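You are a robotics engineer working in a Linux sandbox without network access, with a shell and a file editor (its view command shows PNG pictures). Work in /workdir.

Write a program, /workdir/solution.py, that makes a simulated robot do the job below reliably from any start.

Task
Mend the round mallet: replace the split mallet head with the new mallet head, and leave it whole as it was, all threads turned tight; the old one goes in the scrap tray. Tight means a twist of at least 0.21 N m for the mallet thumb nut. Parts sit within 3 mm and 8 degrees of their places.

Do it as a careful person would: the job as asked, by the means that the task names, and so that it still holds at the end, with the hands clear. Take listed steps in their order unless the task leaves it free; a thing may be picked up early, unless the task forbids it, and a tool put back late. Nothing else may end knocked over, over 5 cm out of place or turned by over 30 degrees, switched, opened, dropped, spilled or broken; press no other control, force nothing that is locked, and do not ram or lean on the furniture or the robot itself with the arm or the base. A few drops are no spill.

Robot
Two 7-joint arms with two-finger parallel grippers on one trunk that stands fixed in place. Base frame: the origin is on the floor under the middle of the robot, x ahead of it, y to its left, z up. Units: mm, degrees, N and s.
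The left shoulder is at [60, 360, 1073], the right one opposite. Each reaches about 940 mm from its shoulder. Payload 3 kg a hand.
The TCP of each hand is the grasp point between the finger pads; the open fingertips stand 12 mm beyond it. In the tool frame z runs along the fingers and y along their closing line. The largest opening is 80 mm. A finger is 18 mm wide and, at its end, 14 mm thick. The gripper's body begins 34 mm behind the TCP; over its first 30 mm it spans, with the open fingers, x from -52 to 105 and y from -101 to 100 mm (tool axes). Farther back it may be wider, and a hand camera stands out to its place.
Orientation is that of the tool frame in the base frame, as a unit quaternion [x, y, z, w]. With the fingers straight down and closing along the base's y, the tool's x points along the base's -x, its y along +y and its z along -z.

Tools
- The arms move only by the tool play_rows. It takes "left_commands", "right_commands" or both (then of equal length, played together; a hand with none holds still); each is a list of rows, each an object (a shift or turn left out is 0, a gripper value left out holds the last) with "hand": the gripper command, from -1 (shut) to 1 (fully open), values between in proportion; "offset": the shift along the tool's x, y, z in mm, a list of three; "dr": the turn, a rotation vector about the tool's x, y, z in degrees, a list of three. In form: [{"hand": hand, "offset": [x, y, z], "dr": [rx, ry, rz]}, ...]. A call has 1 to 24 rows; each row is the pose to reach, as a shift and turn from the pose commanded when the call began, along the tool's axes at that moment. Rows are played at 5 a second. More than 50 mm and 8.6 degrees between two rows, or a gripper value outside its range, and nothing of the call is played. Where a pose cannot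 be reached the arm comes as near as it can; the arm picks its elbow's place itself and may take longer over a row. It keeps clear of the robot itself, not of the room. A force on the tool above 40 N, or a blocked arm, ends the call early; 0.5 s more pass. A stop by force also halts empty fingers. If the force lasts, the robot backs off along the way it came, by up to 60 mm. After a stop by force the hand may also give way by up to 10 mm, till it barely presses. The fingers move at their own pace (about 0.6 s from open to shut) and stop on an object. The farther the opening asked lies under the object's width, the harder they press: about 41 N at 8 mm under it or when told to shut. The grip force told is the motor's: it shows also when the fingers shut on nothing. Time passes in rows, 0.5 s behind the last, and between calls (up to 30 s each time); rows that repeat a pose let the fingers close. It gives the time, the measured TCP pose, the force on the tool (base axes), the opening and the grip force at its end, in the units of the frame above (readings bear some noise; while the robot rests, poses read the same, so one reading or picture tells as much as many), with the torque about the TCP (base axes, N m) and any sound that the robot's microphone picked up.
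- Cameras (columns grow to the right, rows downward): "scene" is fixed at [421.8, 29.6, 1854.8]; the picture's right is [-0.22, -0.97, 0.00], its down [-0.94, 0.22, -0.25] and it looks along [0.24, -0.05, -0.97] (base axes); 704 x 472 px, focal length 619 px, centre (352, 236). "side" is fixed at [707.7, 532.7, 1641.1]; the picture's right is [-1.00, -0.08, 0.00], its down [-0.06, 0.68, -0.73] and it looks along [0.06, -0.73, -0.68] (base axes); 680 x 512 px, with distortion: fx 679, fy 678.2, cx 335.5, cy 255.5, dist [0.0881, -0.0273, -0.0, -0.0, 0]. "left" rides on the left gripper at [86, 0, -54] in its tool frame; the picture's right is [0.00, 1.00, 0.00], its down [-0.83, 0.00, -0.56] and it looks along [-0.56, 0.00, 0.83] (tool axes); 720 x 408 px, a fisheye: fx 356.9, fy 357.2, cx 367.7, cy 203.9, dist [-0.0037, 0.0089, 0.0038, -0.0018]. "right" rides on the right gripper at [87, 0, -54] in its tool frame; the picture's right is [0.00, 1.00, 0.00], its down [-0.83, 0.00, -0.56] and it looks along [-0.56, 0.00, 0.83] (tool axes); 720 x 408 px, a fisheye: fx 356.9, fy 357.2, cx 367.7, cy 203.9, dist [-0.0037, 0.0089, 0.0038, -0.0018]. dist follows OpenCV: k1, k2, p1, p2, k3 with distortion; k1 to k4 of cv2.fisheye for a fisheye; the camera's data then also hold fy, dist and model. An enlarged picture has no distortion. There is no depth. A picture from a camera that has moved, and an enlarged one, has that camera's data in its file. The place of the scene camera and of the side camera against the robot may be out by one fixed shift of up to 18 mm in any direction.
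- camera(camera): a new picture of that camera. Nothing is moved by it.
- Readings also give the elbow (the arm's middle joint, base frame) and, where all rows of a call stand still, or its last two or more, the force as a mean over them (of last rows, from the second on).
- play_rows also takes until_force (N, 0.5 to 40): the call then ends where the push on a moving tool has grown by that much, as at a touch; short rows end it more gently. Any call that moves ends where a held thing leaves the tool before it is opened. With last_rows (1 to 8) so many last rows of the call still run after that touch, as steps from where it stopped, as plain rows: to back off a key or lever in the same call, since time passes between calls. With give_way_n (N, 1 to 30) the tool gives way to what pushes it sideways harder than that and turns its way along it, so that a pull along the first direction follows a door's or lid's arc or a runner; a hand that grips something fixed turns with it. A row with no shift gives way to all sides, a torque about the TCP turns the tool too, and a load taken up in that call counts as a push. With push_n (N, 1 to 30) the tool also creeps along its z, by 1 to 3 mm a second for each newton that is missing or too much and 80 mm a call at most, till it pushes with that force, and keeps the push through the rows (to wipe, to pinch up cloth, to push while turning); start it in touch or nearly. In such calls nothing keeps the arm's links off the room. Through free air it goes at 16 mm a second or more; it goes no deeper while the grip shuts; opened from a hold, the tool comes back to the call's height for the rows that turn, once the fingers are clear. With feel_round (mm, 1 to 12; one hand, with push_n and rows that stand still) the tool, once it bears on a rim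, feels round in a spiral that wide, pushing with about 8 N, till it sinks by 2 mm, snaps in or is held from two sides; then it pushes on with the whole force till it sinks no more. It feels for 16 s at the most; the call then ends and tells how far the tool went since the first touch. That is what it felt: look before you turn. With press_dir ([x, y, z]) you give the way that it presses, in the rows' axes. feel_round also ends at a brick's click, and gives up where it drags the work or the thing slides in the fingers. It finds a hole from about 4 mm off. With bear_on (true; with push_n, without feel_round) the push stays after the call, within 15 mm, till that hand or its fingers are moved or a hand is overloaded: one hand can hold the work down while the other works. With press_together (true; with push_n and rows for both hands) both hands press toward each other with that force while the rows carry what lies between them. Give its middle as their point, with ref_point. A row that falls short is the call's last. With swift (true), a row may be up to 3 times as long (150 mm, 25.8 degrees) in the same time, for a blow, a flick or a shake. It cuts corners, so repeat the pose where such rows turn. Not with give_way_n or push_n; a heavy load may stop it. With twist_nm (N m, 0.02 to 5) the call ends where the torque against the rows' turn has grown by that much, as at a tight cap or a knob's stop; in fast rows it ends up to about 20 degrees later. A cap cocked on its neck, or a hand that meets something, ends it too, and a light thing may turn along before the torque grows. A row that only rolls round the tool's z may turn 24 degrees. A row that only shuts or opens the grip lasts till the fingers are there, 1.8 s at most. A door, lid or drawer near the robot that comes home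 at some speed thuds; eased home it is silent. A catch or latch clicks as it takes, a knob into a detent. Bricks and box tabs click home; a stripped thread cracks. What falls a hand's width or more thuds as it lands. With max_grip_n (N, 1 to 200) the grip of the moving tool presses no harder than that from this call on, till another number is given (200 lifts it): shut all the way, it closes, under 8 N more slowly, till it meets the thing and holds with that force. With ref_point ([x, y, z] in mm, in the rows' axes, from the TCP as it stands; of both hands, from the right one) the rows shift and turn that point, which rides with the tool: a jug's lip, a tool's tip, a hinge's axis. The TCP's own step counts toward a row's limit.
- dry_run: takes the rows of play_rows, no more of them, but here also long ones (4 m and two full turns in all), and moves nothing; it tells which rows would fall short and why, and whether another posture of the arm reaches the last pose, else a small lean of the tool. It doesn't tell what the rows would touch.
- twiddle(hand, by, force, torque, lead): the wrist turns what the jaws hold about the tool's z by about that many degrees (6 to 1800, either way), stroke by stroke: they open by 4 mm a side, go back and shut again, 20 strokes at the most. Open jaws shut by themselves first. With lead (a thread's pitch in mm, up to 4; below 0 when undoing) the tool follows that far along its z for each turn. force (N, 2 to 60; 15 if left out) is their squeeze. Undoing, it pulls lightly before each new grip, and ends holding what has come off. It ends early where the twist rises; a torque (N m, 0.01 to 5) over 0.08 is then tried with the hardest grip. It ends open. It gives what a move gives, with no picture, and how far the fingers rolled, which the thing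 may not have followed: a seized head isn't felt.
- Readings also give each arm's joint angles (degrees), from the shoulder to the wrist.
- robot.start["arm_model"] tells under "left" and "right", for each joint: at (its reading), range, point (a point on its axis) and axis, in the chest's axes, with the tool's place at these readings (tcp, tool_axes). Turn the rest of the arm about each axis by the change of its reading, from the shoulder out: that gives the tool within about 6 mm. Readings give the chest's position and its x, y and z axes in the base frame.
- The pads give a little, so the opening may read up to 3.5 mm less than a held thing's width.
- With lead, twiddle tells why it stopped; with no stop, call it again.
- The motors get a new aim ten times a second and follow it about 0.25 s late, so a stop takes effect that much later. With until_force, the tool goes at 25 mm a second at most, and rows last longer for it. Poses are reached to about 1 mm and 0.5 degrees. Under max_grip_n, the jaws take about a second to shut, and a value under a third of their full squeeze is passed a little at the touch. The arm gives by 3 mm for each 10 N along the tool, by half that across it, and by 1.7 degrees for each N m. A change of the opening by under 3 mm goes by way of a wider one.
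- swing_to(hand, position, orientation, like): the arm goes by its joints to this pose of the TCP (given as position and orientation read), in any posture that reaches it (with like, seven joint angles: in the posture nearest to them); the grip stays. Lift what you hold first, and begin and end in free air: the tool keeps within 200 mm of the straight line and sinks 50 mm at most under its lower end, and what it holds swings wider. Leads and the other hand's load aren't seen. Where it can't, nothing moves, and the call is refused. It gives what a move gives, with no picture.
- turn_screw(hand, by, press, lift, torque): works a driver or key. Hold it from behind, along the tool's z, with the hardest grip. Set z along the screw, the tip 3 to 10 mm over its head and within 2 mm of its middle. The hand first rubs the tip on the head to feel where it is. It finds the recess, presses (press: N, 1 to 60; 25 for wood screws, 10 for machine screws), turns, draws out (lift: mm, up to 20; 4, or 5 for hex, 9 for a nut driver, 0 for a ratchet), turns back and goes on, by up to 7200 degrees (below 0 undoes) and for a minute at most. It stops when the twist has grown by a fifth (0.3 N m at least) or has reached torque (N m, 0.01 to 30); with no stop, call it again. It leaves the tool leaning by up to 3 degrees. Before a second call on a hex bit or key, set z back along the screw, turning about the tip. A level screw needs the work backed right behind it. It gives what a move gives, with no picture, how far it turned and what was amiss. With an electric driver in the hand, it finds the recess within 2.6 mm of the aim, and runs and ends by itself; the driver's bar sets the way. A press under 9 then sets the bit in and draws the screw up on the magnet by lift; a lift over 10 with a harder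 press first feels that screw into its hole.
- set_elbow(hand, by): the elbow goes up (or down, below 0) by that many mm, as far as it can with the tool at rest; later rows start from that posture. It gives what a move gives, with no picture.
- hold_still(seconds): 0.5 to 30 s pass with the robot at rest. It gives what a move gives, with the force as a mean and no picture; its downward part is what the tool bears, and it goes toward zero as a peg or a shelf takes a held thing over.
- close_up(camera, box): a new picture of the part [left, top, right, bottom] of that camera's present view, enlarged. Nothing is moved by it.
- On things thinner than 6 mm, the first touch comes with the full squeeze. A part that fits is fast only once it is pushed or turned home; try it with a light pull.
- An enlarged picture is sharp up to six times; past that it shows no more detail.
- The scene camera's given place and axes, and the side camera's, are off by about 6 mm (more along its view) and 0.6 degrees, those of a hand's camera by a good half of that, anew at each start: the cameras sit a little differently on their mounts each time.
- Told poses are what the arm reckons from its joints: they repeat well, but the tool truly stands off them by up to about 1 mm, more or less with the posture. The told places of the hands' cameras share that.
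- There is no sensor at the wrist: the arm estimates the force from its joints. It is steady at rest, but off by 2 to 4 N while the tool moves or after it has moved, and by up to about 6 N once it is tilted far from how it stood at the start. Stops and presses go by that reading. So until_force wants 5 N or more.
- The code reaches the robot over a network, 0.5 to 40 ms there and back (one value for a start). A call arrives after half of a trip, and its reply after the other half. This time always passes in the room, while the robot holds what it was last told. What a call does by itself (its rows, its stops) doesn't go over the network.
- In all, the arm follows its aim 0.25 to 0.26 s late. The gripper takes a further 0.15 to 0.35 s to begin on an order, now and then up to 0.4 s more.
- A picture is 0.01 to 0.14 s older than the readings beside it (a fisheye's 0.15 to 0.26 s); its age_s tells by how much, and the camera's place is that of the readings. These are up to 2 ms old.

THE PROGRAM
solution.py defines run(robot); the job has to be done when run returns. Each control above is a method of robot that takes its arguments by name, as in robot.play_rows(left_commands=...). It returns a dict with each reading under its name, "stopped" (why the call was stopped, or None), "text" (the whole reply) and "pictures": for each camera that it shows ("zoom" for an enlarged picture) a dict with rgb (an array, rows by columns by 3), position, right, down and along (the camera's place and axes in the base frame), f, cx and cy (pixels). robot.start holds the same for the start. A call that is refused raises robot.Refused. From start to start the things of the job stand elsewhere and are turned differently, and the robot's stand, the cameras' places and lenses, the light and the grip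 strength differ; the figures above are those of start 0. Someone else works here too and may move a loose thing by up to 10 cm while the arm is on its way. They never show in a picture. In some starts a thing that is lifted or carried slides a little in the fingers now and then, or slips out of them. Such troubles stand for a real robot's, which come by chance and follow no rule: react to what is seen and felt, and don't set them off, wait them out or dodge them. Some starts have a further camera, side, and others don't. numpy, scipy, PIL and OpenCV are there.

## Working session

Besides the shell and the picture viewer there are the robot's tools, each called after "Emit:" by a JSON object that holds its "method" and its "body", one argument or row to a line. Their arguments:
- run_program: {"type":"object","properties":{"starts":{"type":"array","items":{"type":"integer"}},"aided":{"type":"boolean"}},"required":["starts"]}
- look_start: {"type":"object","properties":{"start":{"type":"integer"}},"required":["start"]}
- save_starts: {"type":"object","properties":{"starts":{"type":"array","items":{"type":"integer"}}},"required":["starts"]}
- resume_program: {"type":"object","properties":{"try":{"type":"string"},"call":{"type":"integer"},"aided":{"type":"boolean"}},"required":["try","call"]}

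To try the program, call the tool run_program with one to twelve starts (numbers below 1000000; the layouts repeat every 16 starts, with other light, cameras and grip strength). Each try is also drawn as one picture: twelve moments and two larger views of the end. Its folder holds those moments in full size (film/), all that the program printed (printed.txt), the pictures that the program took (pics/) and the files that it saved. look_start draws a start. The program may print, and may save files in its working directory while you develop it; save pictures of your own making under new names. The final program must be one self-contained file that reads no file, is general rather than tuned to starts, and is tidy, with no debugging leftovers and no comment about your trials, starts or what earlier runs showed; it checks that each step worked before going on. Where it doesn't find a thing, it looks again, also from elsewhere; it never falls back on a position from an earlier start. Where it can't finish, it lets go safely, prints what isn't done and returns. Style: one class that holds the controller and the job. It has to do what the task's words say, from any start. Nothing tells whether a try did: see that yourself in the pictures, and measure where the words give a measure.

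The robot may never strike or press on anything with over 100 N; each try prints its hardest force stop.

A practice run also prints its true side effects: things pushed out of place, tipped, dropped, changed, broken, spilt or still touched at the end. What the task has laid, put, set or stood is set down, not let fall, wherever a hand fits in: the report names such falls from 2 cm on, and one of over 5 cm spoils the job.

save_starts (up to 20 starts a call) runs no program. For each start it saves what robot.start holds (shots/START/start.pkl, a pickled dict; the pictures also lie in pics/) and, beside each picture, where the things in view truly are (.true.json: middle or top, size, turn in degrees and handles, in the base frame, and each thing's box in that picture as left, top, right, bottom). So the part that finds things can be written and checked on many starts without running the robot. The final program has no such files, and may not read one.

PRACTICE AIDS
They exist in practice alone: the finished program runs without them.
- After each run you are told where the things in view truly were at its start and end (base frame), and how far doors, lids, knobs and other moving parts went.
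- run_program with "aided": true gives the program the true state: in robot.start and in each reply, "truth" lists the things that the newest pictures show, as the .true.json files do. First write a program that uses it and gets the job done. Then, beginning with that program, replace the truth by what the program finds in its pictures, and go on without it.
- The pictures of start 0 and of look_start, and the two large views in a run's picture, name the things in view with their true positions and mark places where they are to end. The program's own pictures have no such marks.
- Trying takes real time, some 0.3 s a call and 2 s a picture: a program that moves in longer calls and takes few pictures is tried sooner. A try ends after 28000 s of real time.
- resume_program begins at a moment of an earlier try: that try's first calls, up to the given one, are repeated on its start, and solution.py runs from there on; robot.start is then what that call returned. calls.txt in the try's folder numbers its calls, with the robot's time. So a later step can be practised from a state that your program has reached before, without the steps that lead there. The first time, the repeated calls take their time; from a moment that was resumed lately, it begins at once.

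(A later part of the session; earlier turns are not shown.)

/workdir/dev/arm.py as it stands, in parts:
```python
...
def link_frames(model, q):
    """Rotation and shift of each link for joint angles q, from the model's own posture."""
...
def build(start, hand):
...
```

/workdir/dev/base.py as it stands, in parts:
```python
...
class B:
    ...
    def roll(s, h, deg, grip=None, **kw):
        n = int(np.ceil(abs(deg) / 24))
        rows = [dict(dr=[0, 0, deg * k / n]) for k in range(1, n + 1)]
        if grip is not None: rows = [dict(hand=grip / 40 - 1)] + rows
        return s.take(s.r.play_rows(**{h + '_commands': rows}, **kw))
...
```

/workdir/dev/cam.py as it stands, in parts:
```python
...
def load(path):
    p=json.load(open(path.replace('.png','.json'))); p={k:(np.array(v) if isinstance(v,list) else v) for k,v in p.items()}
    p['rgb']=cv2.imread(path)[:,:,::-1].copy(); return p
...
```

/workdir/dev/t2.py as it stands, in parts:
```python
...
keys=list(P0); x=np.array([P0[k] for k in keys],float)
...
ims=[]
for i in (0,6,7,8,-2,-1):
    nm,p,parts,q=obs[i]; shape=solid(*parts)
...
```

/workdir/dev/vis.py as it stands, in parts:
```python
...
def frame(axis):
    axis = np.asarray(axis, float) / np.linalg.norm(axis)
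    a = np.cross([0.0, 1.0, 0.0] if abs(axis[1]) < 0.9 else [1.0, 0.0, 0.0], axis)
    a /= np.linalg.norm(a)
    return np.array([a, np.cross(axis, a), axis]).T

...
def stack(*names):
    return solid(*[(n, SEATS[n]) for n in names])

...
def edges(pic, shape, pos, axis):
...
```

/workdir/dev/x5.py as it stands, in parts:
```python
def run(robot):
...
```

View /workdir/dev/m_scene0.png

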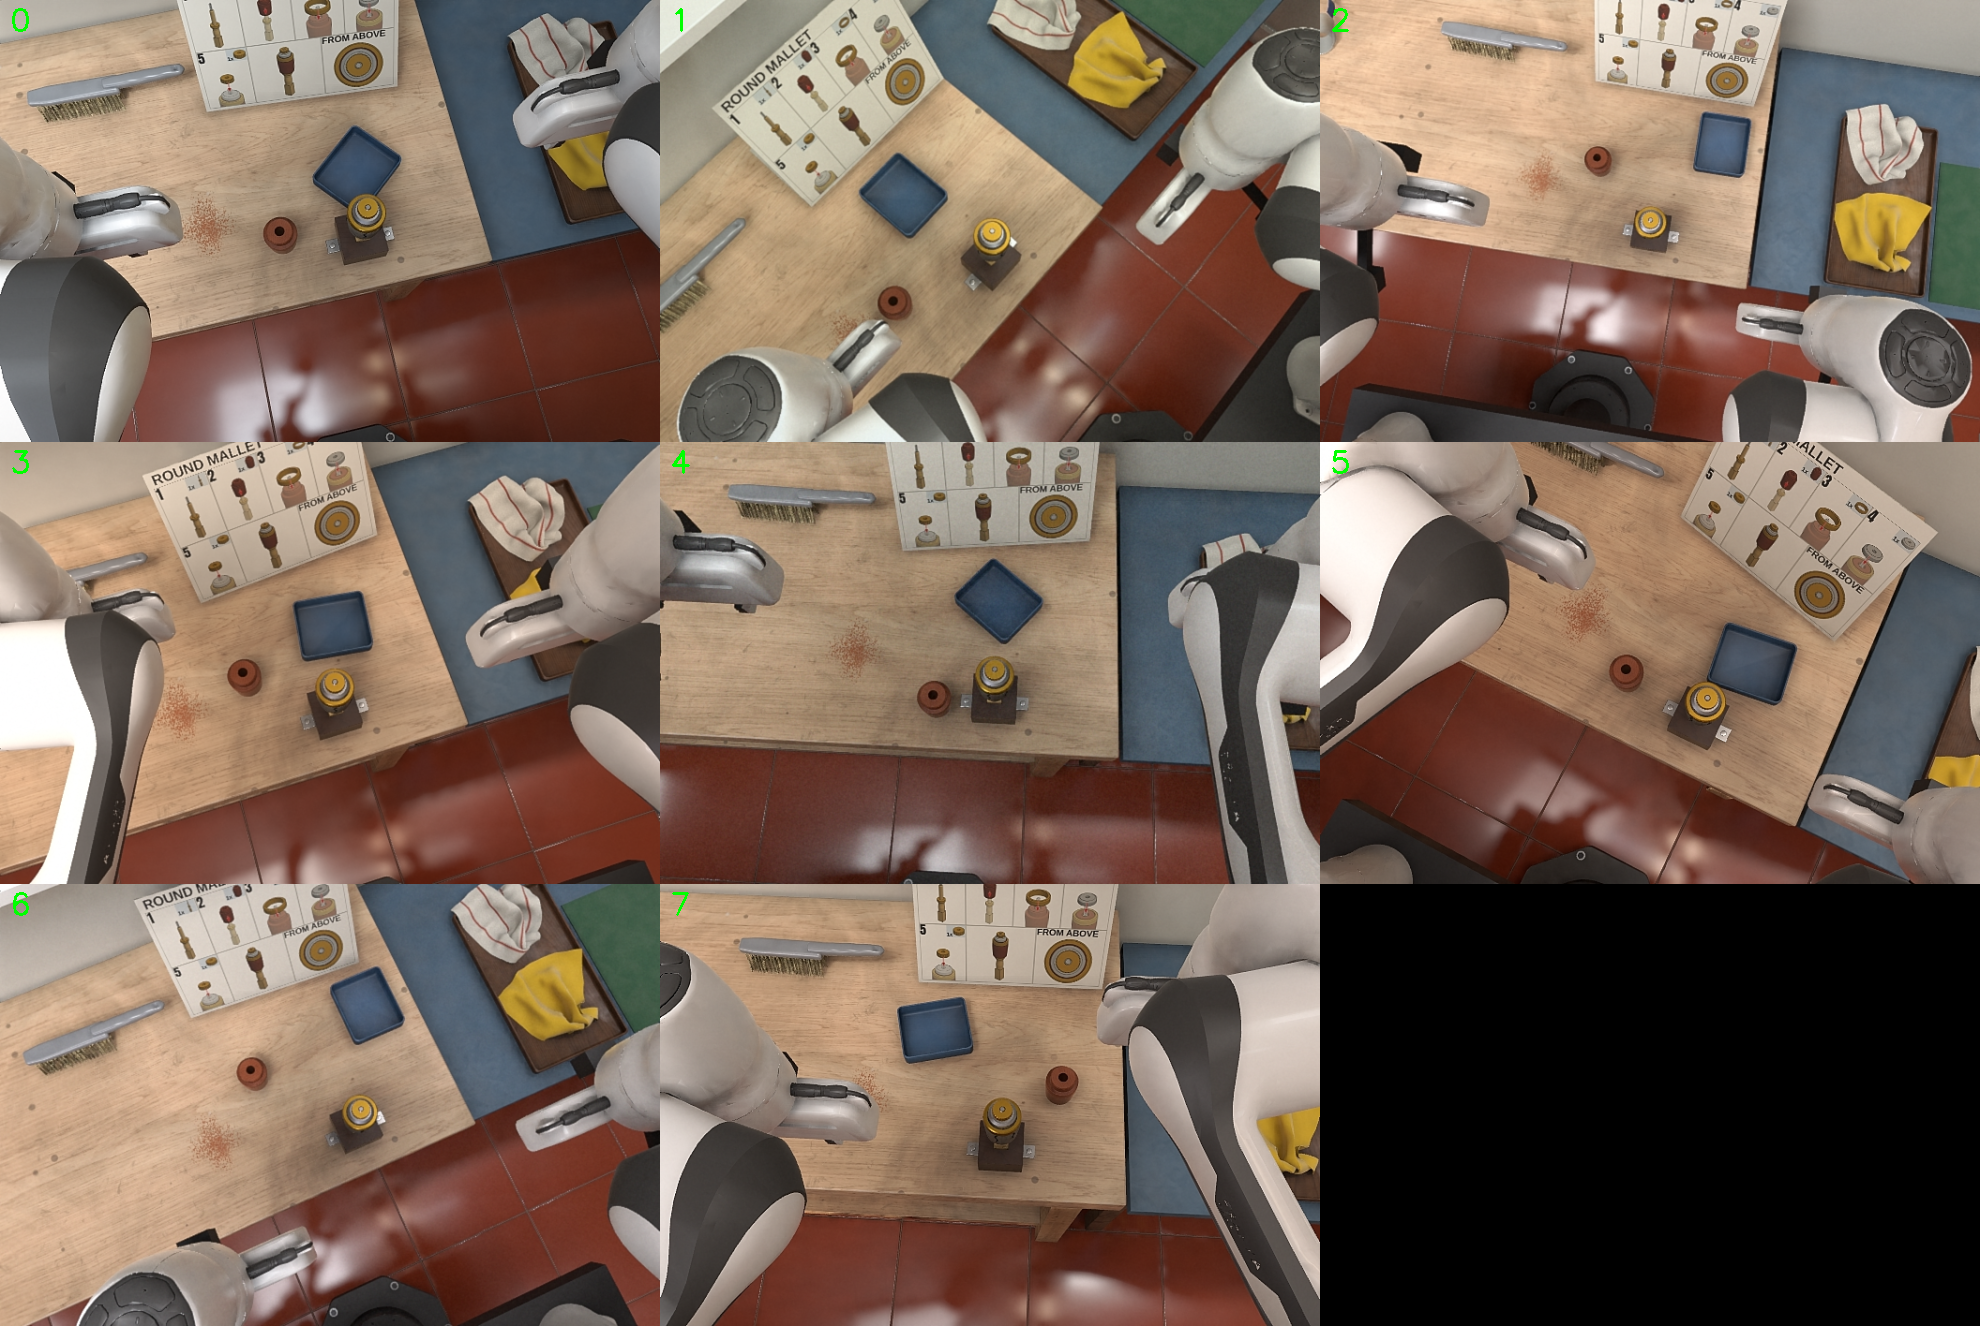

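```bash
cd /workdir; cat dev/psheet.py; R=runs/005_start16; python dev/psheet.py dev/o.png 4 480 $R/s001* $R/s009* $R/s011* $R/s013* $R/s016* $R/s019* $R/s021* $R/s022* $R/s028* $R/s035* $R/s040* $R/s042*
```

```text
import sys,cv2,numpy as np,pickle
out=sys.argv[1]; cols=int(sys.argv[2]); W=int(sys.argv[3]); fs=sys.argv[4:]
ims=[]
for f in fs:
    im=pickle.load(open(f,'rb'))['pic']['rgb'][:,:,::-1]; im=cv2.resize(im,(W,int(W*im.shape[0]/im.shape[1])),interpolation=cv2.INTER_AREA)
    cv2.putText(im,f.split('/')[-1][:-4],(5,18),0,0.55,(0,255,0),2); ims.append(im)
while len(ims)%cols: ims.append(np.zeros((10,W,3),np.uint8))
rows=[]
for i in range(0,len(ims),cols):
    H=max(m.shape[0] for m in ims[i:i+cols])
    rows.append(np.hstack([np.pad(m,((0,H-m.shape[0]),(0,0),(0,0))) for m in ims[i:i+cols]]))
cv2.imwrite(out,np.vstack(rows))
```

View /workdir/dev/o.png

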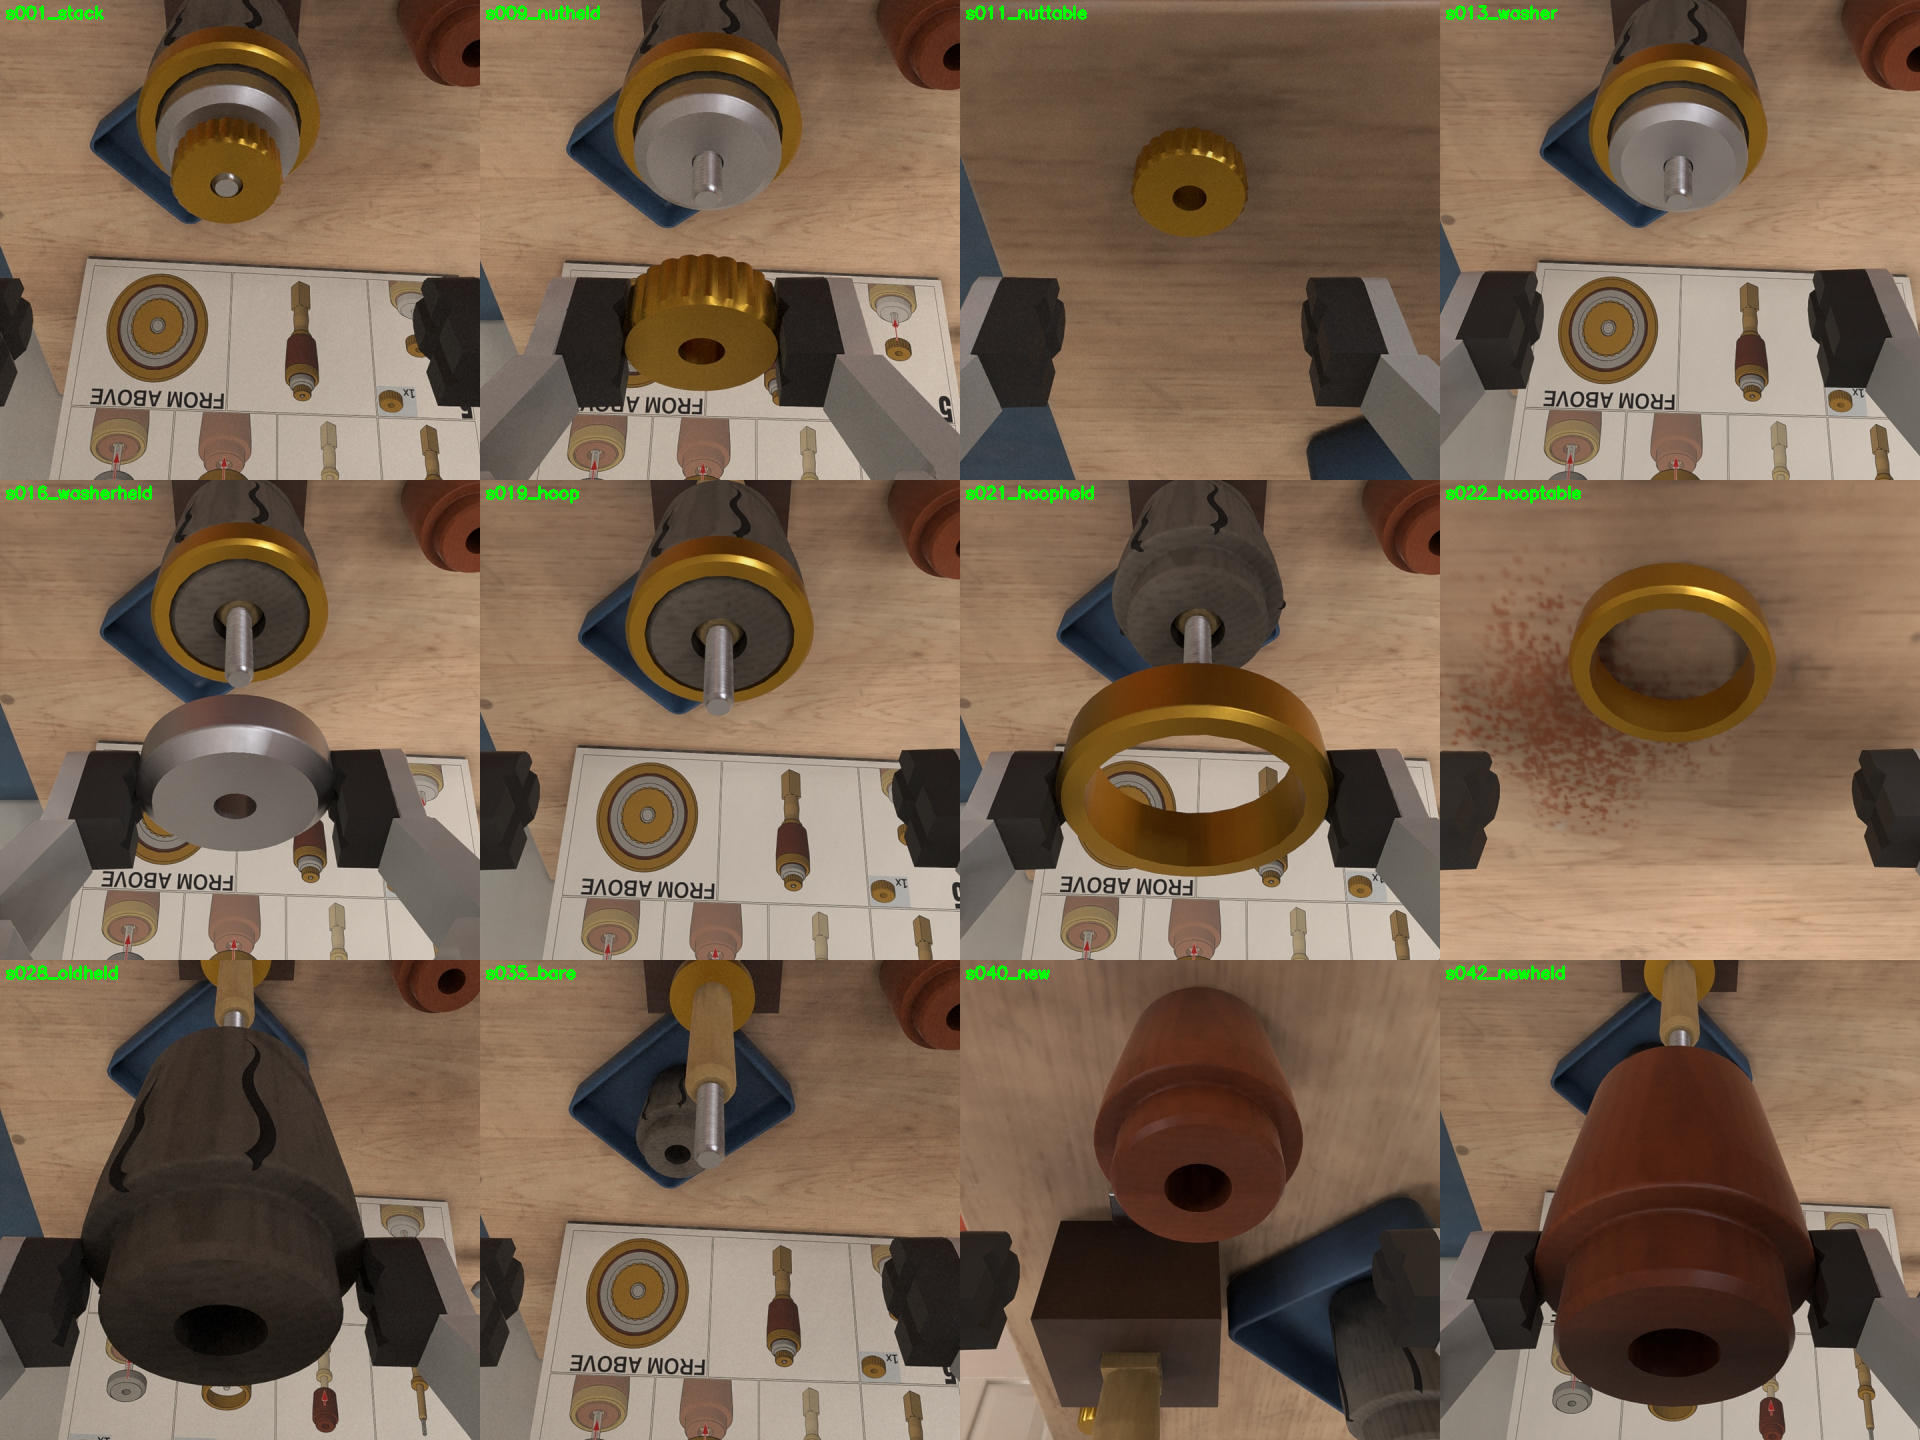

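```bash
cd /workdir; cat > dev/t2b.py <<'EOF'
import re
s=open('dev/t2.py').read()
s=re.sub(r"P0=dict\(.*?st=2.8\)","P0=dict(nh=4.27,nk=14.9,nz0=3.5,nzc=12.7,nt=14.1, wh=4.4,wzc=8.8,wt=17,wz0=.9, hi=22.43,hzc=11.8,ht=27.1,hH=13.5,hz0=.8,\n eh=8.36,eb=25.2,ezb=2.5,ez1=50,ezc=56.7,es=27.2,ez=58.3,en=22.1,ezn=70.3,et=20.6, tr=8.09,tz1=62,tr2=5,tz2=65,sr=4.04,sz=97.4,st=3.05)",s,flags=re.S)
s=s.replace("for i in (0,6,7,8,-2,-1):","for i in (0,3,6,8,16,18):")
exec(s)
EOF
time python dev/t2b.py | cut -c1-1500
cat > dev/t5.py <<'EOF'
import sys; sys.path.insert(0,'dev')
from arm import *; import pickle,glob
st=pickle.load(open('shots/16/start.pkl','rb'))
M={h:build(st,h) for h in('left','right')}
m=M['right']; print(m['point'].round(0),m['range'],m['at'],m['tcp'])
print(st['arm_model']['right'].keys(), [k for k in st])
for f in sorted(glob.glob('runs/005_start16/s*.pkl'))[::2]:
    d=pickle.load(open(f,'rb')); h=d['cam']
    if h not in M: continue
    m=M[h]; q=np.array(d['q'][h]); F=link_frames(m,q); P=lambda k,i:F[k][0]@m['point'][i]+F[k][1]
    S=m['point'][1]; E=P(3,3); W=P(4,5); p,R=d['pose']
    az=lambda v:np.degrees(np.arctan2(v[1],v[0]))
    yaw=az(-R[:,0]); s=1 if h=='right' else -1
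    print(f[17:-4].ljust(18),h[0],p.round(0),'E',E.round(0),'W',W.round(0),'az',round(az(p-S)),'fore',round(az(W-E)),'q7',q[6],'pred',round(s*(az(p-S)-yaw)),'q4',q[3],round(np.linalg.norm(W-S)))
EOF
python dev/t5.py
```

```text
{'nh': 4.27, 'nk': 14.92, 'nz0': 4.01, 'nzc': 12.73, 'nt': 14.08, 'wh': 4.4, 'wzc': 8.78, 'wt': 17.01, 'wz0': 0.95, 'hi': 22.43, 'hzc': 11.84, 'ht': 27.08, 'hH': 13.5, 'hz0': 0.83, 'eh': 8.36, 'eb': 25.21, 'ezb': 2.86, 'ez1': 46.14, 'ezc': 58.76, 'es': 28.22, 'ez': 58.33, 'en': 22.1, 'ezn': 70.27, 'et': 20.61, 'tr': 8.1, 'tz1': 64.74, 'tr2': 4.22, 'tz2': 65.84, 'sr': 4.05, 'sz': 97.42, 'st': 3.05}
start16s009[612.3, -83.9, 1094.4] start16s011[571.7, -238.6, 853.3] start16s012[571.4, -239.1, 852.6] start16s016[617.7, -81.1, 1089.3] start16s017[593.6, 213.6, 847.8] start16s039[642.9, 51.5, 846.0] start16s040[643.4, 51.1, 847.0] start16s041[643.2, 51.1, 847.6] start16s035[611.5, -83.7, 969.8] start16s013[618.5, -80.5, 963.6] start16s019[618.6, -80.3, 963.5] start16s020[618.6, -80.0, 963.3] start16s001[611.7, -83.6, 969.2] start16s003[610.7, -76.7, 969.3] start16s004[618.3, -82.4, 969.0] start16s005[617.5, -76.0, 969.6] start16s021[618.3, -80.9, 1082.4] start16s022[669.1, 213.3, 847.9] start16s026[611.8, -83.7, 968.7] start0s009[615.2, -79.6, 1095.2] start0s011[575.7, -234.1, 854.0] start0s012[575.9, -234.1, 853.9] start0s016[617.1, -80.1, 1094.5] start0s017[592.8, 214.6, 855.6] start0s039[643.6, 49.7, 853.8] start0s040[644.1, 49.4, 854.0] start0s041[644.4, 49.0, 854.3] start0s035[615.9, -79.0, 969.9] start0s013[617.9, -80.0, 970.6] start0s019[618.1, -80.3, 970.0] start0s020[618.3, -79.8, 970.1] start0s001[615.8, -79.4, 970.0] start0s003[616.4, -79.8, 970.0] start0s004[615.1, -80.0, 970.2] start0s005[615.9, -80.8, 970.2] start0s036[611.6, -82.5, 989.8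] start0s037[651.2, 48.3, 838.1]
[[  60. -360. 1073.]
 [  60. -360. 1073.]
 [ -64. -373. 1363.]
 [  10. -357. 1396.]
 [ 380. -281. 1503.]
 [ 380. -281. 1503.]
 [ 466. -264. 1396.]] [[-164.  164.]
 [ -99.   99.]
 [-164.  164.]
 [   6.  174.]
 [-164.  164.]
 [ -33.  179.]
 [-209.  119.]] [  5.79 -23.31   5.65 109.52   2.23  93.69  11.12] [ 466.3 -263.9 1295.8]
dict_keys(['at', 'range', 'point', 'axis', 'slides', 'tcp', 'tool_axes']) ['stopped', 'text', 'time_s', 'left_position', 'left_orientation', 'left_force', 'left_torque', 'left_gripper_width', 'left_finger_force', 'left_joint angles', 'left_elbow', 'right_position', 'right_orientation', 'right_force', 'right_torque', 'right_gripper_width', 'right_finger_force', 'right_joint angles', 'right_elbow', 'chest position', 'chest axes', 'pictures', 'arm_model']
s001_stack         r [ 615.  -80. 1110.] E [ 195. -307. 1366.] W [ 538. -123. 1317.] az 27 fore 28 q7 29.0 pred 27 q4 97.8 587
s003_stack         r [ 615.  -80. 1110.] E [ 192. -302. 1366.] W [ 537. -122. 1317.] az 27 fore 28 q7 117.9 pred 117 q4 97.8 587
s005_stack         r [ 615.  -80. 1110.] E [ 201. -319. 1365.] W [ 539. -126. 1318.] az 27 fore 30 q7 -148.8 pred -153 q4 97.7 587
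s007_pull          r [ 615.  -80. 1074.] E [ 212. -327. 1360.] W [ 541. -128. 1281.] az 27 fore 31 q7 -179.2 pred 174 q4 101.4 573
s009_nutheld       r [ 615.  -80. 1106.] E [ 194. -307. 1366.] W [ 538. -124. 1313.] az 27 fore 28 q7 28.6 pred 27 q4 98.5 584
s011_nuttable      r [ 575. -235.  905.] E [ 202. -337. 1367.] W [ 491. -260. 1112.] az 14 fore 15 q7 16.7 pred 14 q4 131.2 444
s013_washer        l [ 614.  -80. 1105.] E [ 250.  234. 1307.] W [ 548.  -21. 1312.] az -38 fore -41 q7 41.8 pred 38 q4 72.3 664
s015_washergrip    l [ 615.  -80. 1052.] E [ 254.  234. 1303.] W [ 550.  -21. 1260.] az -38 fore -41 q7 42.3 pred 38 q4 78.5 648
s017_washertable   l [590. 216. 905.] E [ 213.  325. 1360.] W [ 505.  241. 1111.] az -15 fore -16 q7 16.5 pred 16 q4 127.3 463
s019_hoop          l [ 614.  -80. 1095.] E [ 250.  236. 1308.] W [ 547.  -20. 1301.] az -38 fore -41 q7 42.1 pred 38 q4 74.4 659
s021_hoopheld      l [ 615.  -80. 1100.] E [ 251.  234. 1306.] W [ 550.  -21. 1307.] az -38 fore -41 q7 42.1 pred 38 q4 72.5 663
s023_hooptable     l [665. 215. 999.] E [ 226.  328. 1353.] W [ 579.  238. 1206.] az -13 fore -14 q7 15.1 pred 14 q4 107.6 549
s027_oldgrip       r [ 615.  -80. 1034.] E [ 211. -305. 1358.] W [ 539. -123. 1241.] az 27 fore 29 q7 30.3 pred 27 q4 104.9 560
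s035_bare          r [ 615.  -80. 1105.] E [ 195. -307. 1366.] W [ 538. -123. 1313.] az 27 fore 28 q7 28.9 pred 27 q4 98.3 585
s039_new           l [ 644.   53. 1000.] E [ 252.  297. 1330.] W [ 570.  102. 1207.] az -28 fore -31 q7 -56.2 pred -62 q4 97.9 586
s041_newgrip       l [644.  53. 910.] E [ 281.  290. 1303.] W [ 573.  104. 1117.] az -28 fore -32 q7 -54.6 pred -62 q4 101.0 575
real	0m15.984s
user	0m18.159s
sys	0m0.732s
```

View /workdir/dev/o.png

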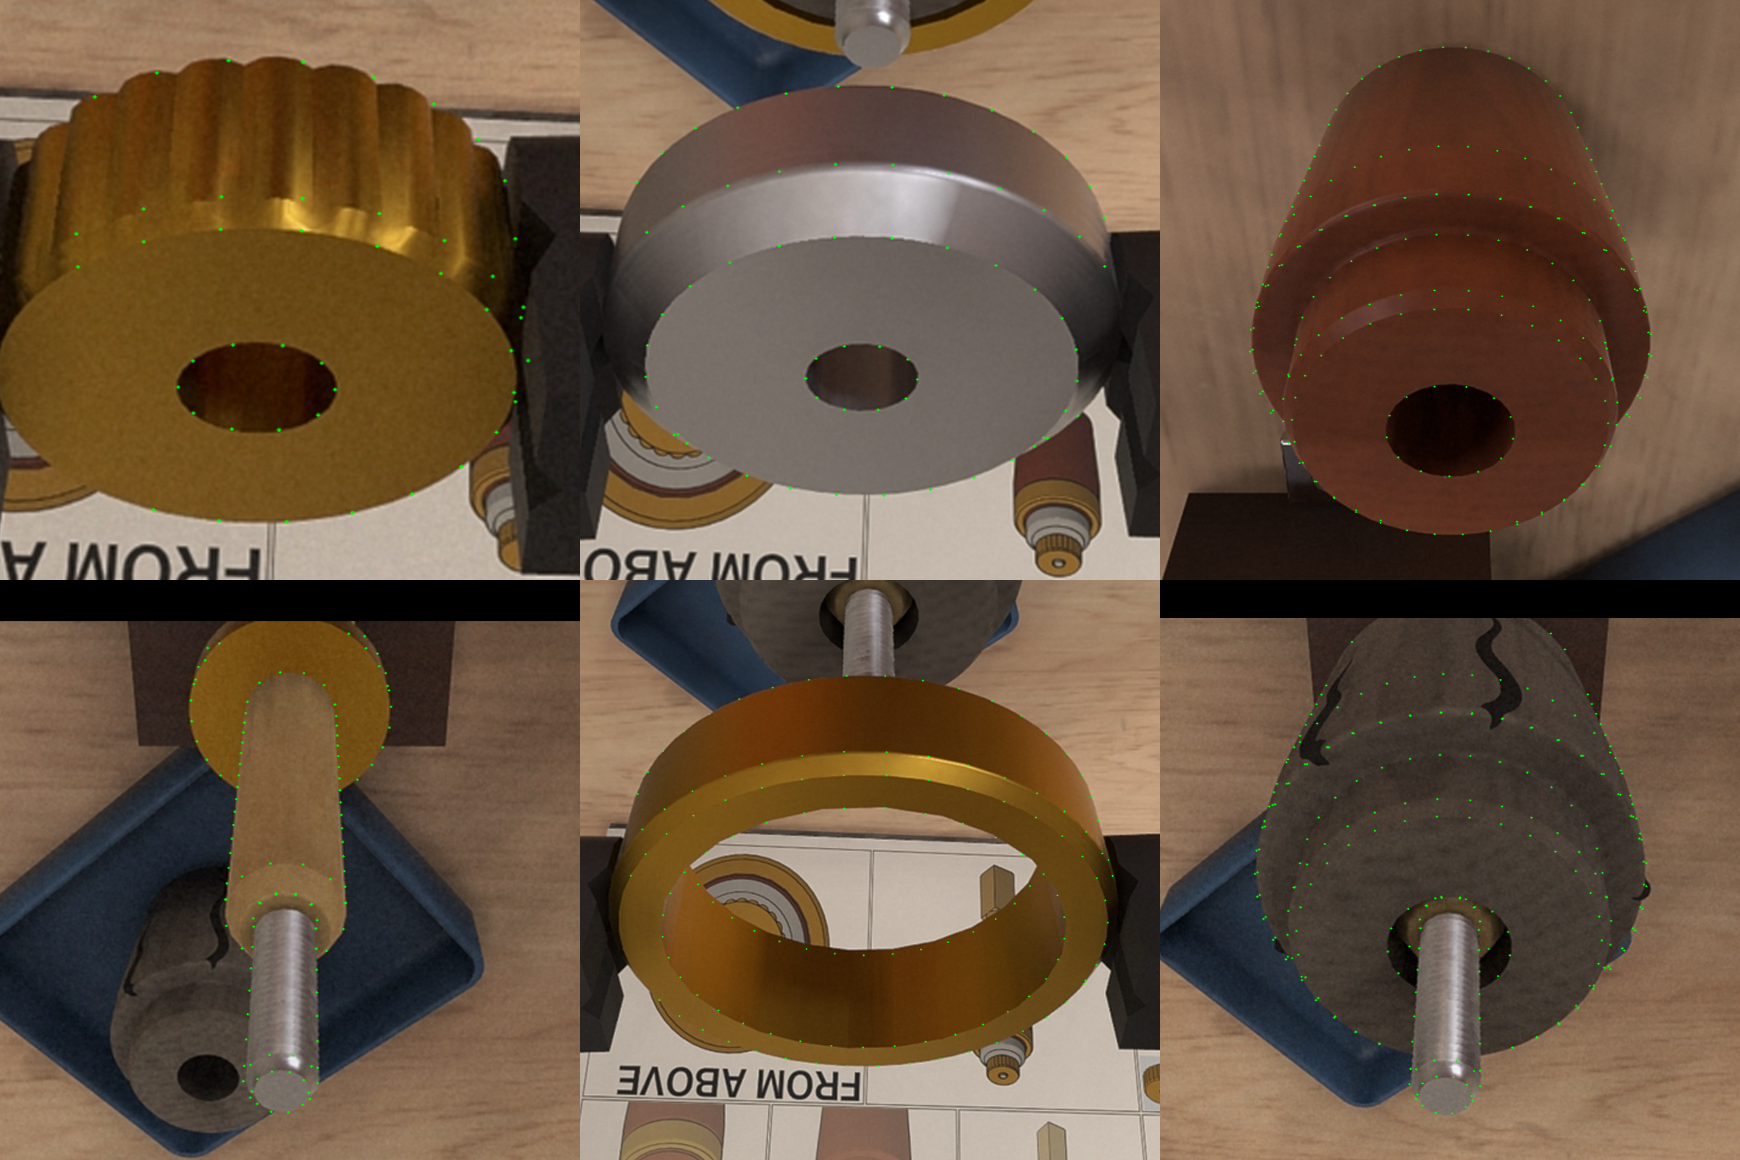

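```bash
mkdir -p /workdir/src; cd /workdir; cat > src/a_vision.py <<'EOF'
"""Mend the round mallet: swap the split head for the new one and tighten the thumb nut.

Every part is a turned piece. It is spotted by its colour, and then placed exactly by laying
the outline of its section on the edges in a picture. Units: mm, degrees, N and N m.
"""
import cv2
import numpy as np
from scipy.spatial.transform import Rotation

UP = np.array([0.0, 0.0, 1.0])

# Half sections of the parts, as (radius, height over the part's foot).
HEAD = [(8.4, 2.8), (25.2, 2.8), (28.6, 58.3), (22.1, 58.3), (22.1, 70.3), (20.6, 72), (8.4, 72)]
SECTION = {
    "handle": [(0, -6), (18, -6), (18, 0), (8.1, 0), (8.1, 62.5), (5, 65.5), (4.05, 65.5),
               (4.05, 97.4), (3.05, 99), (0, 99)],
    "split head": HEAD,
    "new head": HEAD,
    "hoop": [(22.4, 0.8), (28.5, 0.8), (28.5, 11.8), (27.1, 13.5), (22.4, 13.5)],
    "washer": [(4.4, 0.9), (21, 0.9), (21, 8.8), (17, 12), (4.4, 12)],
    "nut": [(4.3, 4), (14.9, 4), (14.9, 12.7), (14.1, 14), (4.3, 14)],
}
RADIUS = {part: max(r for r, _ in section) for part, section in SECTION.items()}
HEIGHT = {part: max(z for _, z in section) for part, section in SECTION.items()}

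# Heights on the mallet count from the top of the handle's collar.
SEAT = {"handle": 0, "split head": 0, "new head": 0, "hoop": 58, "washer": 72, "nut": 84}
BENCH_BELOW_COLLAR = 116
TRAY_SIZE = (110, 130, 30)

# Colours as log(R/G), log(G/B) and log(G) against the bench: mean and spread.
BRASS = ((0.10, 0.80, -0.10), (0.14, 0.35, 0.80))
COLOUR = {
    "bench": ((0.02, 0.01, -0.10), (0.11, 0.11, 0.60)),
    "tray": ((-0.42, -0.45, -0.60), (0.17, 0.17, 0.90)),
    "split head": ((-0.10, -0.10, -0.85), (0.12, 0.12, 0.45)),
    "new head": ((0.43, 0.19, -0.70), (0.17, 0.17, 0.70)),
    "washer": ((-0.15, -0.17, -0.10), (0.09, 0.10, 0.55)),
    "hoop": BRASS,
    "nut": BRASS,
}

# What a thing looks like: level rings (height, inner radius, outer radius, weight) that have its
# colour where the weight is positive and lack it where the weight is negative.
HEAD_RINGS = [(72, 10, 20, 0.5), (8, 0, 22, 0.5), (36, 44, 56, -0.9)]
RINGS = {
    "mallet": [(98, 5, 14, 0.5), (71, 23, 28, 0.5), (84, 17, 21, -0.3), (71, 34, 42, -0.8)],
    "split head": HEAD_RINGS,
    "new head": HEAD_RINGS,
    "hoop": [(13, 23, 28, 1.0), (7, 0, 14, -0.6), (7, 36, 44, -0.8)],
    "washer": [(12, 6, 17, 1.0), (6, 28, 36, -0.9)],
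    "nut": [(14, 5, 14, 1.0), (8, 22, 30, -1.0)],
}

# The map of the work place: cells of CELL mm over the reach of the arms.
CELL = 2.5
MAP = np.stack(np.meshgrid(np.arange(300, 1050, CELL), np.arange(-560, 560, CELL), indexing="ij"), -1)


def unit(v):
    return v / (np.linalg.norm(v, axis=-1, keepdims=True) + 1e-12)


def apart(a, b):
    """Level distance between points."""
    return np.linalg.norm(np.asarray(a)[..., :2] - np.asarray(b)[..., :2], axis=-1)


def turn_between(a, b):
    """The least rotation that takes direction a to direction b."""
    normal = np.cross(a, b)
    return Rotation.from_rotvec(unit(normal) * np.arctan2(np.linalg.norm(normal), a @ b)).as_matrix()


def ring(centre, radius, count=16):
    angle = np.linspace(0, 2 * np.pi, count, endpoint=False)
    return centre + radius * np.stack([np.cos(angle), np.sin(angle), 0 * angle], -1)


def project(pic, points):
    """Pixels (column, row) at which a picture shows points of the base frame."""
    c = (points - pic["position"]) @ np.array([pic["right"], pic["down"], pic["along"]]).T
    if pic.get("model") == "fisheye":
        r = np.hypot(c[..., 0], c[..., 1]) + 1e-9
        angle = np.arctan2(r, c[..., 2])
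        s = angle * np.polyval([*pic["dist"][::-1], 1], angle ** 2) / r
    else:
        s = 1 / np.maximum(c[..., 2], 1.0)
        if pic.get("model"):
            k1, k2, _, _, k3 = pic["dist"]
            s = s * np.polyval([k3, k2, k1, 1], np.minimum((c[..., :2] ** 2).sum(-1) * s * s, 1.0))
    return np.stack([pic["cx"] + pic["f"] * c[..., 0] * s,
                     pic["cy"] + pic.get("fy", pic["f"]) * c[..., 1] * s], -1)


def sample(image, pixels):
    """Values of an image at an array of pixels, 0 outside it."""
    grid = pixels.reshape(len(pixels), -1, 2).astype(np.float32)
    return cv2.remap(image, grid, None, cv2.INTER_LINEAR).reshape(*pixels.shape[:-1], *image.shape[2:])


def tints(rgb):
    log = np.log(cv2.GaussianBlur(rgb.astype(np.float32), (0, 0), 0.8) + 4)
    return np.stack([log[..., 0] - log[..., 1], log[..., 1] - log[..., 2], log[..., 1]], -1)


def bench_tint(rgb):
    """The colour of the bench's light wood under this camera and this light."""
    t = tints(rgb).reshape(-1, 3)[::7]
    wood = (abs(t[:, 0] - 0.2) < 0.2) & (abs(t[:, 1] - 0.25) < 0.17) & (t[:, 2] > np.percentile(t[:, 2], 35))
    return np.median(t[wood] if wood.any() else t, axis=0)


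def likeness(pic, thing):
    """How well each pixel has the colour of a thing, from 0 to 1."""
    mean, spread = COLOUR[thing]
    distance = (((pic["tints"] - mean) / spread) ** 2).sum(-1)
    return (1 / (1 + distance ** 2)).astype(np.float32)


def from_above(pic, image, z):
    """An image of a picture laid out on the map, for things at height z."""
    return sample(image, project(pic, np.dstack([MAP, np.full(MAP.shape[:2], z)])))


def kernel_cells(reach):
    steps = np.arange(-int(reach / CELL) - 1, int(reach / CELL) + 2) * CELL
    return np.stack(np.meshgrid(steps, steps, indexing="ij"), -1)


def mean_over(image, mask):
    return cv2.filter2D(image, -1, (mask / mask.sum()).astype(np.float32), borderType=cv2.BORDER_CONSTANT)


def ring_scores(pic, image, rings, z):
    """For each cell of the map, how well a thing with its foot there at height z fits the colours."""
    score = 0
    for height, inner, outer, weight in rings:
        r = np.linalg.norm(kernel_cells(outer), axis=-1)
        score = score + weight * mean_over(from_above(pic, image, z + height), (r >= inner) & (r <= outer))
    return score


def peaks(score, z, count, least):
    """The best separate cells of a map of scores, as (score, point)."""
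    found, score = [], score.copy()
    while len(found) < count and score.max() > least:
        cell = np.unravel_index(score.argmax(), score.shape)
        found.append((score[cell], np.append(MAP[cell], z)))
        score[apart(MAP, MAP[cell]) < 35] = 0
    return found


def tray_in(pic, bench, allowed):
    """The best fit of a blue rectangle among the allowed cells, as (score, middle, yaw)."""
    blue = from_above(pic, likeness(pic, "tray"), bench + TRAY_SIZE[2] / 2)
    cells, best = kernel_cells(110), (0.0, None, 0.0)
    for yaw in range(0, 180, 6):
        along = cells @ Rotation.from_euler("z", yaw, degrees=True).as_matrix()[:2, :2]
        outside = (np.abs(along) - np.array(TRAY_SIZE[:2]) / 2).max(-1)
        score = allowed * (mean_over(blue, (outside < 0) & (outside > -20))
                           - mean_over(blue, (outside > 2) & (outside < 16)))
        for value, middle in peaks(score, bench, 1, best[0]):
            best = (value, middle, yaw)
    return best


def solid(parts):
    """Sections of parts as they sit on the mallet, or of one part on its own foot."""
    return [np.array(SECTION[part], float) + [0, SEAT[part] - SEAT[parts[0]]] for part in parts]


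def outline(shape, eye, arc=4.0, per_arc=5):
    """Short arcs of the rims and flanks of a turned shape that can be seen from a point.

    All in the shape's own frame; gives points and tangents as (arcs, per_arc, 3).
    """
    points, tangents = [], []
    distance, bearing = np.hypot(eye[0], eye[1]), np.arctan2(eye[1], eye[0])
    inside_arc = (np.arange(per_arc) + 0.5) / per_arc
    body = np.zeros((600, 160), np.uint8)
    for section in shape:
        cv2.fillPoly(body, [np.round((section + [0, 20]) * 4).astype(np.int32)], 1)
        for (r, z), (r2, z2) in zip(section, np.roll(section, -1, 0)):
            if r > 0:
                count = max(14, int(2 * np.pi * r / arc))
                a = bearing + 2 * np.pi * (np.arange(count)[:, None] + inside_arc) / count
                points.append(np.stack([r * np.cos(a), r * np.sin(a), z + 0 * a], -1))
                tangents.append(np.stack([-np.sin(a), np.cos(a), 0 * a], -1))
            if z2 - z < 3:
                continue
            graze = (r + (r2 - r) / (z2 - z) * (eye[2] - z)) / max(distance, 1e-6)
            if abs(graze) < 1:
                count = max(1, int((z2 - z) / arc))
                share = (np.arange(count)[:, None] + inside_arc)[..., None] / count
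                for a in bearing + np.arccos(graze) * np.array([1, -1]):
                    low, high = np.array([[r, r, z], [r2, r2, z2]]) * [np.cos(a), np.sin(a), 1]
                    points.append(low + share * (high - low))
                    tangents.append(np.broadcast_to(unit(high - low), points[-1].shape))
    points, tangents = np.concatenate(points), np.concatenate(tangents)
    ends = points[:, [0, -1], None]
    rays = ends + unit(eye - ends) * np.r_[np.arange(0.3, 6, 0.4), np.arange(6, 110, 2.0)][:, None]
    columns = np.minimum(np.hypot(rays[..., 0], rays[..., 1]) * 4 + 0.5, 159).astype(int)
    rows = np.clip((rays[..., 2] + 20) * 4 + 0.5, 0, 599).astype(int)
    seen = ~cv2.erode(body, np.ones((3, 3), np.uint8))[rows, columns].any(axis=(1, 2))
    return points[seen], tangents[seen]


def in_view(pic, points):
    """Which points lie in the picture, behind neither the fingers nor what they hold."""
    pixels = project(pic, points)
    free = pic.get("free", np.ones(pic["rgb"].shape[:2], np.float32))
    seen = sample(free, pixels) > 0.99
    if "tool" in pic:
        tcp, axes, opening = pic["tool"]
        local, eye = (points - tcp) @ axes, (pic["position"] - tcp) @ axes
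        rays = local[..., None, :] + (eye - local)[..., None, :] * np.linspace(0, 0.9, 50)[:, None]
        beside = np.abs(rays[..., 1]) - opening / 2
        seen &= ~((np.abs(rays[..., 0]) < 11) & (rays[..., 2] < 13) & (beside > -1.5) & (beside < 28)).any(-1)
    return seen


def fit(pic, shape, foot, axis=UP, shift=3.0, tilt=0.0):
    """Lay the outline of a shape on the edges in a picture.

    shift (one value or x, y, z) and tilt tell how far off the given pose may be. Trial poses are
    drawn round the best one so far, ever closer and against ever sharper edges. Gives the foot,
    the axis, and how clear the edges under the outline are, from 0 to 1.
    """
    random = np.random.default_rng(0)
    doubt = np.r_[np.broadcast_to(shift, 3), tilt, tilt] + 1e-6
    spread, moved, top = doubt.copy(), np.zeros(5), max(s[:, 1].max() for s in shape)
    blur, clearness, offsets = max(doubt[:3].max() / 4, 0.25), 0.0, np.arange(-41, 42)
    for _ in range(9):
        axes, pivot = turn_between(UP, axis), foot + top * axis
        points, tangents = outline(shape, (pic["position"] - foot) @ axes)
        points, tangents = foot + points @ axes.T, tangents @ axes.T
        seen = in_view(pic, points[:, [0, -1]]).all(1)
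        if seen.sum() < 15:
            return foot, axis, 0.0
        points, tangents, middles = points[seen], tangents[seen], points[seen][:, 2]
        pixels = project(pic, points)
        normals = unit(project(pic, points + 0.1 * tangents) - pixels)[..., ::-1] * [1, -1]
        per_mm = np.linalg.norm(project(pic, pivot + pic["right"]) - project(pic, pivot))
        step = max(0.7, blur * per_mm / 2)
        tone = cv2.GaussianBlur(pic["tone"], (0, 0), max(0.7, step * 0.6))
        across = sample(tone, pixels[:, :, None] + normals[:, :, None] * step * offsets[:, None]).mean(1)
        edge = np.linalg.norm(across[:, 2:] - across[:, :-2], axis=-1)
        edge = edge / (edge + 0.12)
        motions = [*np.eye(3), *(np.radians(np.cross(e, middles - pivot)) for e in axes.T[:2])]
        gain = np.array([((project(pic, middles + 0.1 * m) - pixels[:, 2]) * normals[:, 2]).sum(-1)
                         for m in motions]) * 10 / step
        trials = random.normal(size=(3000, 5)) * spread * random.uniform(0.2, 1, (3000, 1))
        spots = np.stack(np.broadcast_arrays(trials @ gain + 40, np.arange(len(edge))), -1)
        scores = sample(edge, spots).mean(1)
        best = np.argsort(0.004 * (((moved + trials) / doubt) ** 2).sum(1) - scores)[:12]
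        near = best[np.abs((trials[best] - trials[best[0]]) @ gain).mean(1) < 2]
        change, clearness = trials[near].mean(0), scores[best[0]]
        axis = Rotation.from_rotvec(axes[:, :2] @ change[3:], degrees=True).apply(axis)
        foot, moved = pivot + change[:3] - top * axis, moved + change
        spread, blur = np.maximum(spread * 0.55, np.minimum(doubt, 0.3)), max(blur * 0.6, 0.1)
    return foot, axis, float(clearness)


def face_colour(pic, part, foot, axis=UP):
    """How well the visible top face of a part in this pose has the part's colour."""
    (outer, top), (inner, _) = SECTION[part][-2:]
    face = np.concatenate([ring(top * UP, inner + share * (outer - inner)) for share in (0.35, 0.7)])
    face = foot + face @ turn_between(UP, axis).T
    face = face[in_view(pic, face)]
    return float(sample(likeness(pic, part), project(pic, face)).mean()) if len(face) else 0.0
EOF
cat > dev/v1.py <<'EOF'
import sys,time,pickle,glob,json; sys.path[:0]=['dev','src']
from a_vision import *; from data import get
def prep(p,ref=None):
    p['position']=np.array(p['position'],float); p['tone']=np.log(p['rgb'].astype(np.float32)+20)
    p['tints']=tints(p['rgb'])-(bench_tint(p['rgb']) if ref is None else ref); return p
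if __name__=='__main__':
  np.set_printoptions(precision=1,suppress=True)
  M=np.array([615,-80,966.]); rng=np.random.default_rng(1)
  full=['handle','split head','hoop','washer','nut']
  for run in('005_start16','005_start0'):
    st=pickle.load(open('shots/%s/start.pkl'%run[9:],'rb')); ref={c:bench_tint(p['rgb']) for c,p in st['pictures'].items()}
    for pat,parts,pos,tl in [('s001',full,M,0),('s001',['nut'],M+84*UP,0),('s013',['nut'],M+84*UP,0),('s013',['washer'],M+72*UP,0),('s019',['washer'],M+72*UP,0),('s019',['hoop'],M+58*UP,0),('s026',['hoop'],M+58*UP,0),('s026',['split head'],M,0),('s035',['split head'],M,0),('s035',['handle'],M,0),
       ('s009',['nut'],[615,-80,1091],5),('s016',['washer'],[614,-80,1091],5),('s021',['hoop'],[615,-80,1085],5),('s028',['split head'],[615,-80,1085],6),('s042',['new head'],[615,-80,1085],6),('s011',['nut'],[575,-235,850],0),('s017',['washer'],[590,215,850],0),('s040',['new head'],[644,53,850],0),('s034',['split head'],[738,-103,854],0)]:
        if run=='005_start0' and pat in('s021','s026','s028','s034','s035'): continue
        p=get(run,pat); prep(p,ref[p['cam']]); t=time.time()
        r=[fit(p,solid(parts),np.array(pos)+rng.normal(size=3)*2,shift=5,tilt=tl) for k in range(5)]
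        F=np.array([x[0]+x[1]*(HEIGHT[parts[0]]) -UP*HEIGHT[parts[0]] for x in r]); A=np.degrees([x[1][:2] for x in r]); f,a,_=r[0]
        print(run[9:],pat,parts[-1][:6].ljust(6),np.median(F,0),'ptp',np.ptp(F,axis=0),*(('tilt',np.median(A,0),np.ptp(A,axis=0)) if tl else ()),'e %.2f'%np.median([x[2] for x in r]),'c %.2f'%(face_colour(p,parts[-1],f+a*(SEAT[parts[-1]]-SEAT[parts[0]]),a) if parts[-1]!='handle' else 0))
  print((time.time()-t)/5)
EOF
python dev/v1.py
```

```text
16 s001 nut    [611.8 -83.6 969. ] ptp [0. 0. 0.] e 0.67 c 0.74
16 s001 nut    [ 612.   -83.6 1052.7] ptp [0.1 0.  0.2] e 0.68 c 0.74
16 s013 nut    [ 607.5  -80.3 1048.1] ptp [0.2 0.  0.2] e 0.32 c 0.01
16 s013 washer [ 618.6  -80.5 1035.4] ptp [0.1 0.  0.1] e 0.60 c 0.95
16 s019 washer [ 612.6  -80.1 1033.5] ptp [0. 0. 0.] e 0.49 c 0.17
16 s019 hoop   [ 618.5  -80.2 1021.5] ptp [0. 0. 0.] e 0.64 c 0.69
16 s026 hoop   [ 611.3  -83.7 1016.5] ptp [6.2 1.5 9.7] e 0.27 c 0.01
16 s026 split  [611.9 -83.6 968.5] ptp [0.  0.  0.1] e 0.44 c 0.87
16 s035 split  [615.  -83.4 966.3] ptp [7.  0.7 6.8] e 0.27 c 0.26
16 s035 handle [612.  -83.6 969.1] ptp [0.2 0.  0.2] e 0.59 c 0.00
16 s009 nut    [ 612.8  -83.9 1094.1] ptp [1.  0.  0.6] tilt [-0.1 -0. ] [0.7 0.4] e 0.73 c 0.88
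16 s016 washer [ 617.7  -81.  1089.3] ptp [0.3 0.  0.3] tilt [-0.1  0.1] [0.3 0.1] e 0.70 c 0.95
16 s021 hoop   [ 618.1  -80.9 1082.6] ptp [0.1 0.  0. ] tilt [0.2 0.2] [0.1 0. ] e 0.64 c 0.73
16 s028 split  [ 611.7  -84.5 1090.4] ptp [3.6 0.1 0.6] tilt [0.1 0. ] [3.3 0.2] e 0.48 c 0.39
16 s042 new he [ 617.5  -81.  1082.2] ptp [0. 0. 0.] tilt [-0.1  0.1] [0. 0.] e 0.57 c 0.09
16 s011 nut    [ 571.8 -238.6  853.3] ptp [0.1 0.  0.2] e 0.69 c 0.61
16 s017 washer [593.5 213.6 848. ] ptp [0.  0.  0.1] e 0.57 c 0.81
16 s040 new he [643.4  51.2 847. ] ptp [0. 0. 0.] e 0.51 c 0.82
16 s034 split  [ 735.7 -106.5  856.2] ptp [0.1 0.  0.1] e 0.51 c 0.94
0 s001 nut    [615.7 -79.4 970.1] ptp [0.  0.  0.1] e 0.67 c 0.57
0 s001 nut    [ 615.8  -79.4 1053.9] ptp [0.1 0.  0.1] e 0.70 c 0.57
0 s013 nut    [ 606.9  -80.  1054.5] ptp [ 8.1 11.7  7.7] e 0.34 c 0.04
0 s013 washer [ 617.8  -80.  1042.6] ptp [0.2 0.  0.2] e 0.60 c 0.69
0 s019 washer [ 612.5  -80.2 1039.4] ptp [0.  0.  0.1] e 0.47 c 0.10
0 s019 hoop   [ 618.2  -80.2 1028. ] ptp [0.  0.  0.1] e 0.66 c 0.44
0 s009 nut    [ 616.   -79.6 1094.7] ptp [0.9 0.  0.5] tilt [-0.6 -0.4] [0.5 0.1] e 0.74 c 0.65
0 s016 washer [ 617.1  -80.1 1094.5] ptp [0.1 0.  0. ] tilt [0.2 0.6] [0.1 0. ] e 0.72 c 0.34
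0 s042 new he [ 616.9  -80.1 1087.4] ptp [0. 0. 0.] tilt [0.4 0.3] [0. 0.] e 0.57 c 0.12
0 s011 nut    [ 575.8 -234.1  853.9] ptp [0.1 0.  0.1] e 0.67 c 0.63
0 s017 washer [592.8 214.6 855.6] ptp [0. 0. 0.] e 0.57 c 0.17
0 s040 new he [644.1  49.5 854.1] ptp [0. 0. 0.] e 0.53 c 0.30
0.13267526626586915
```

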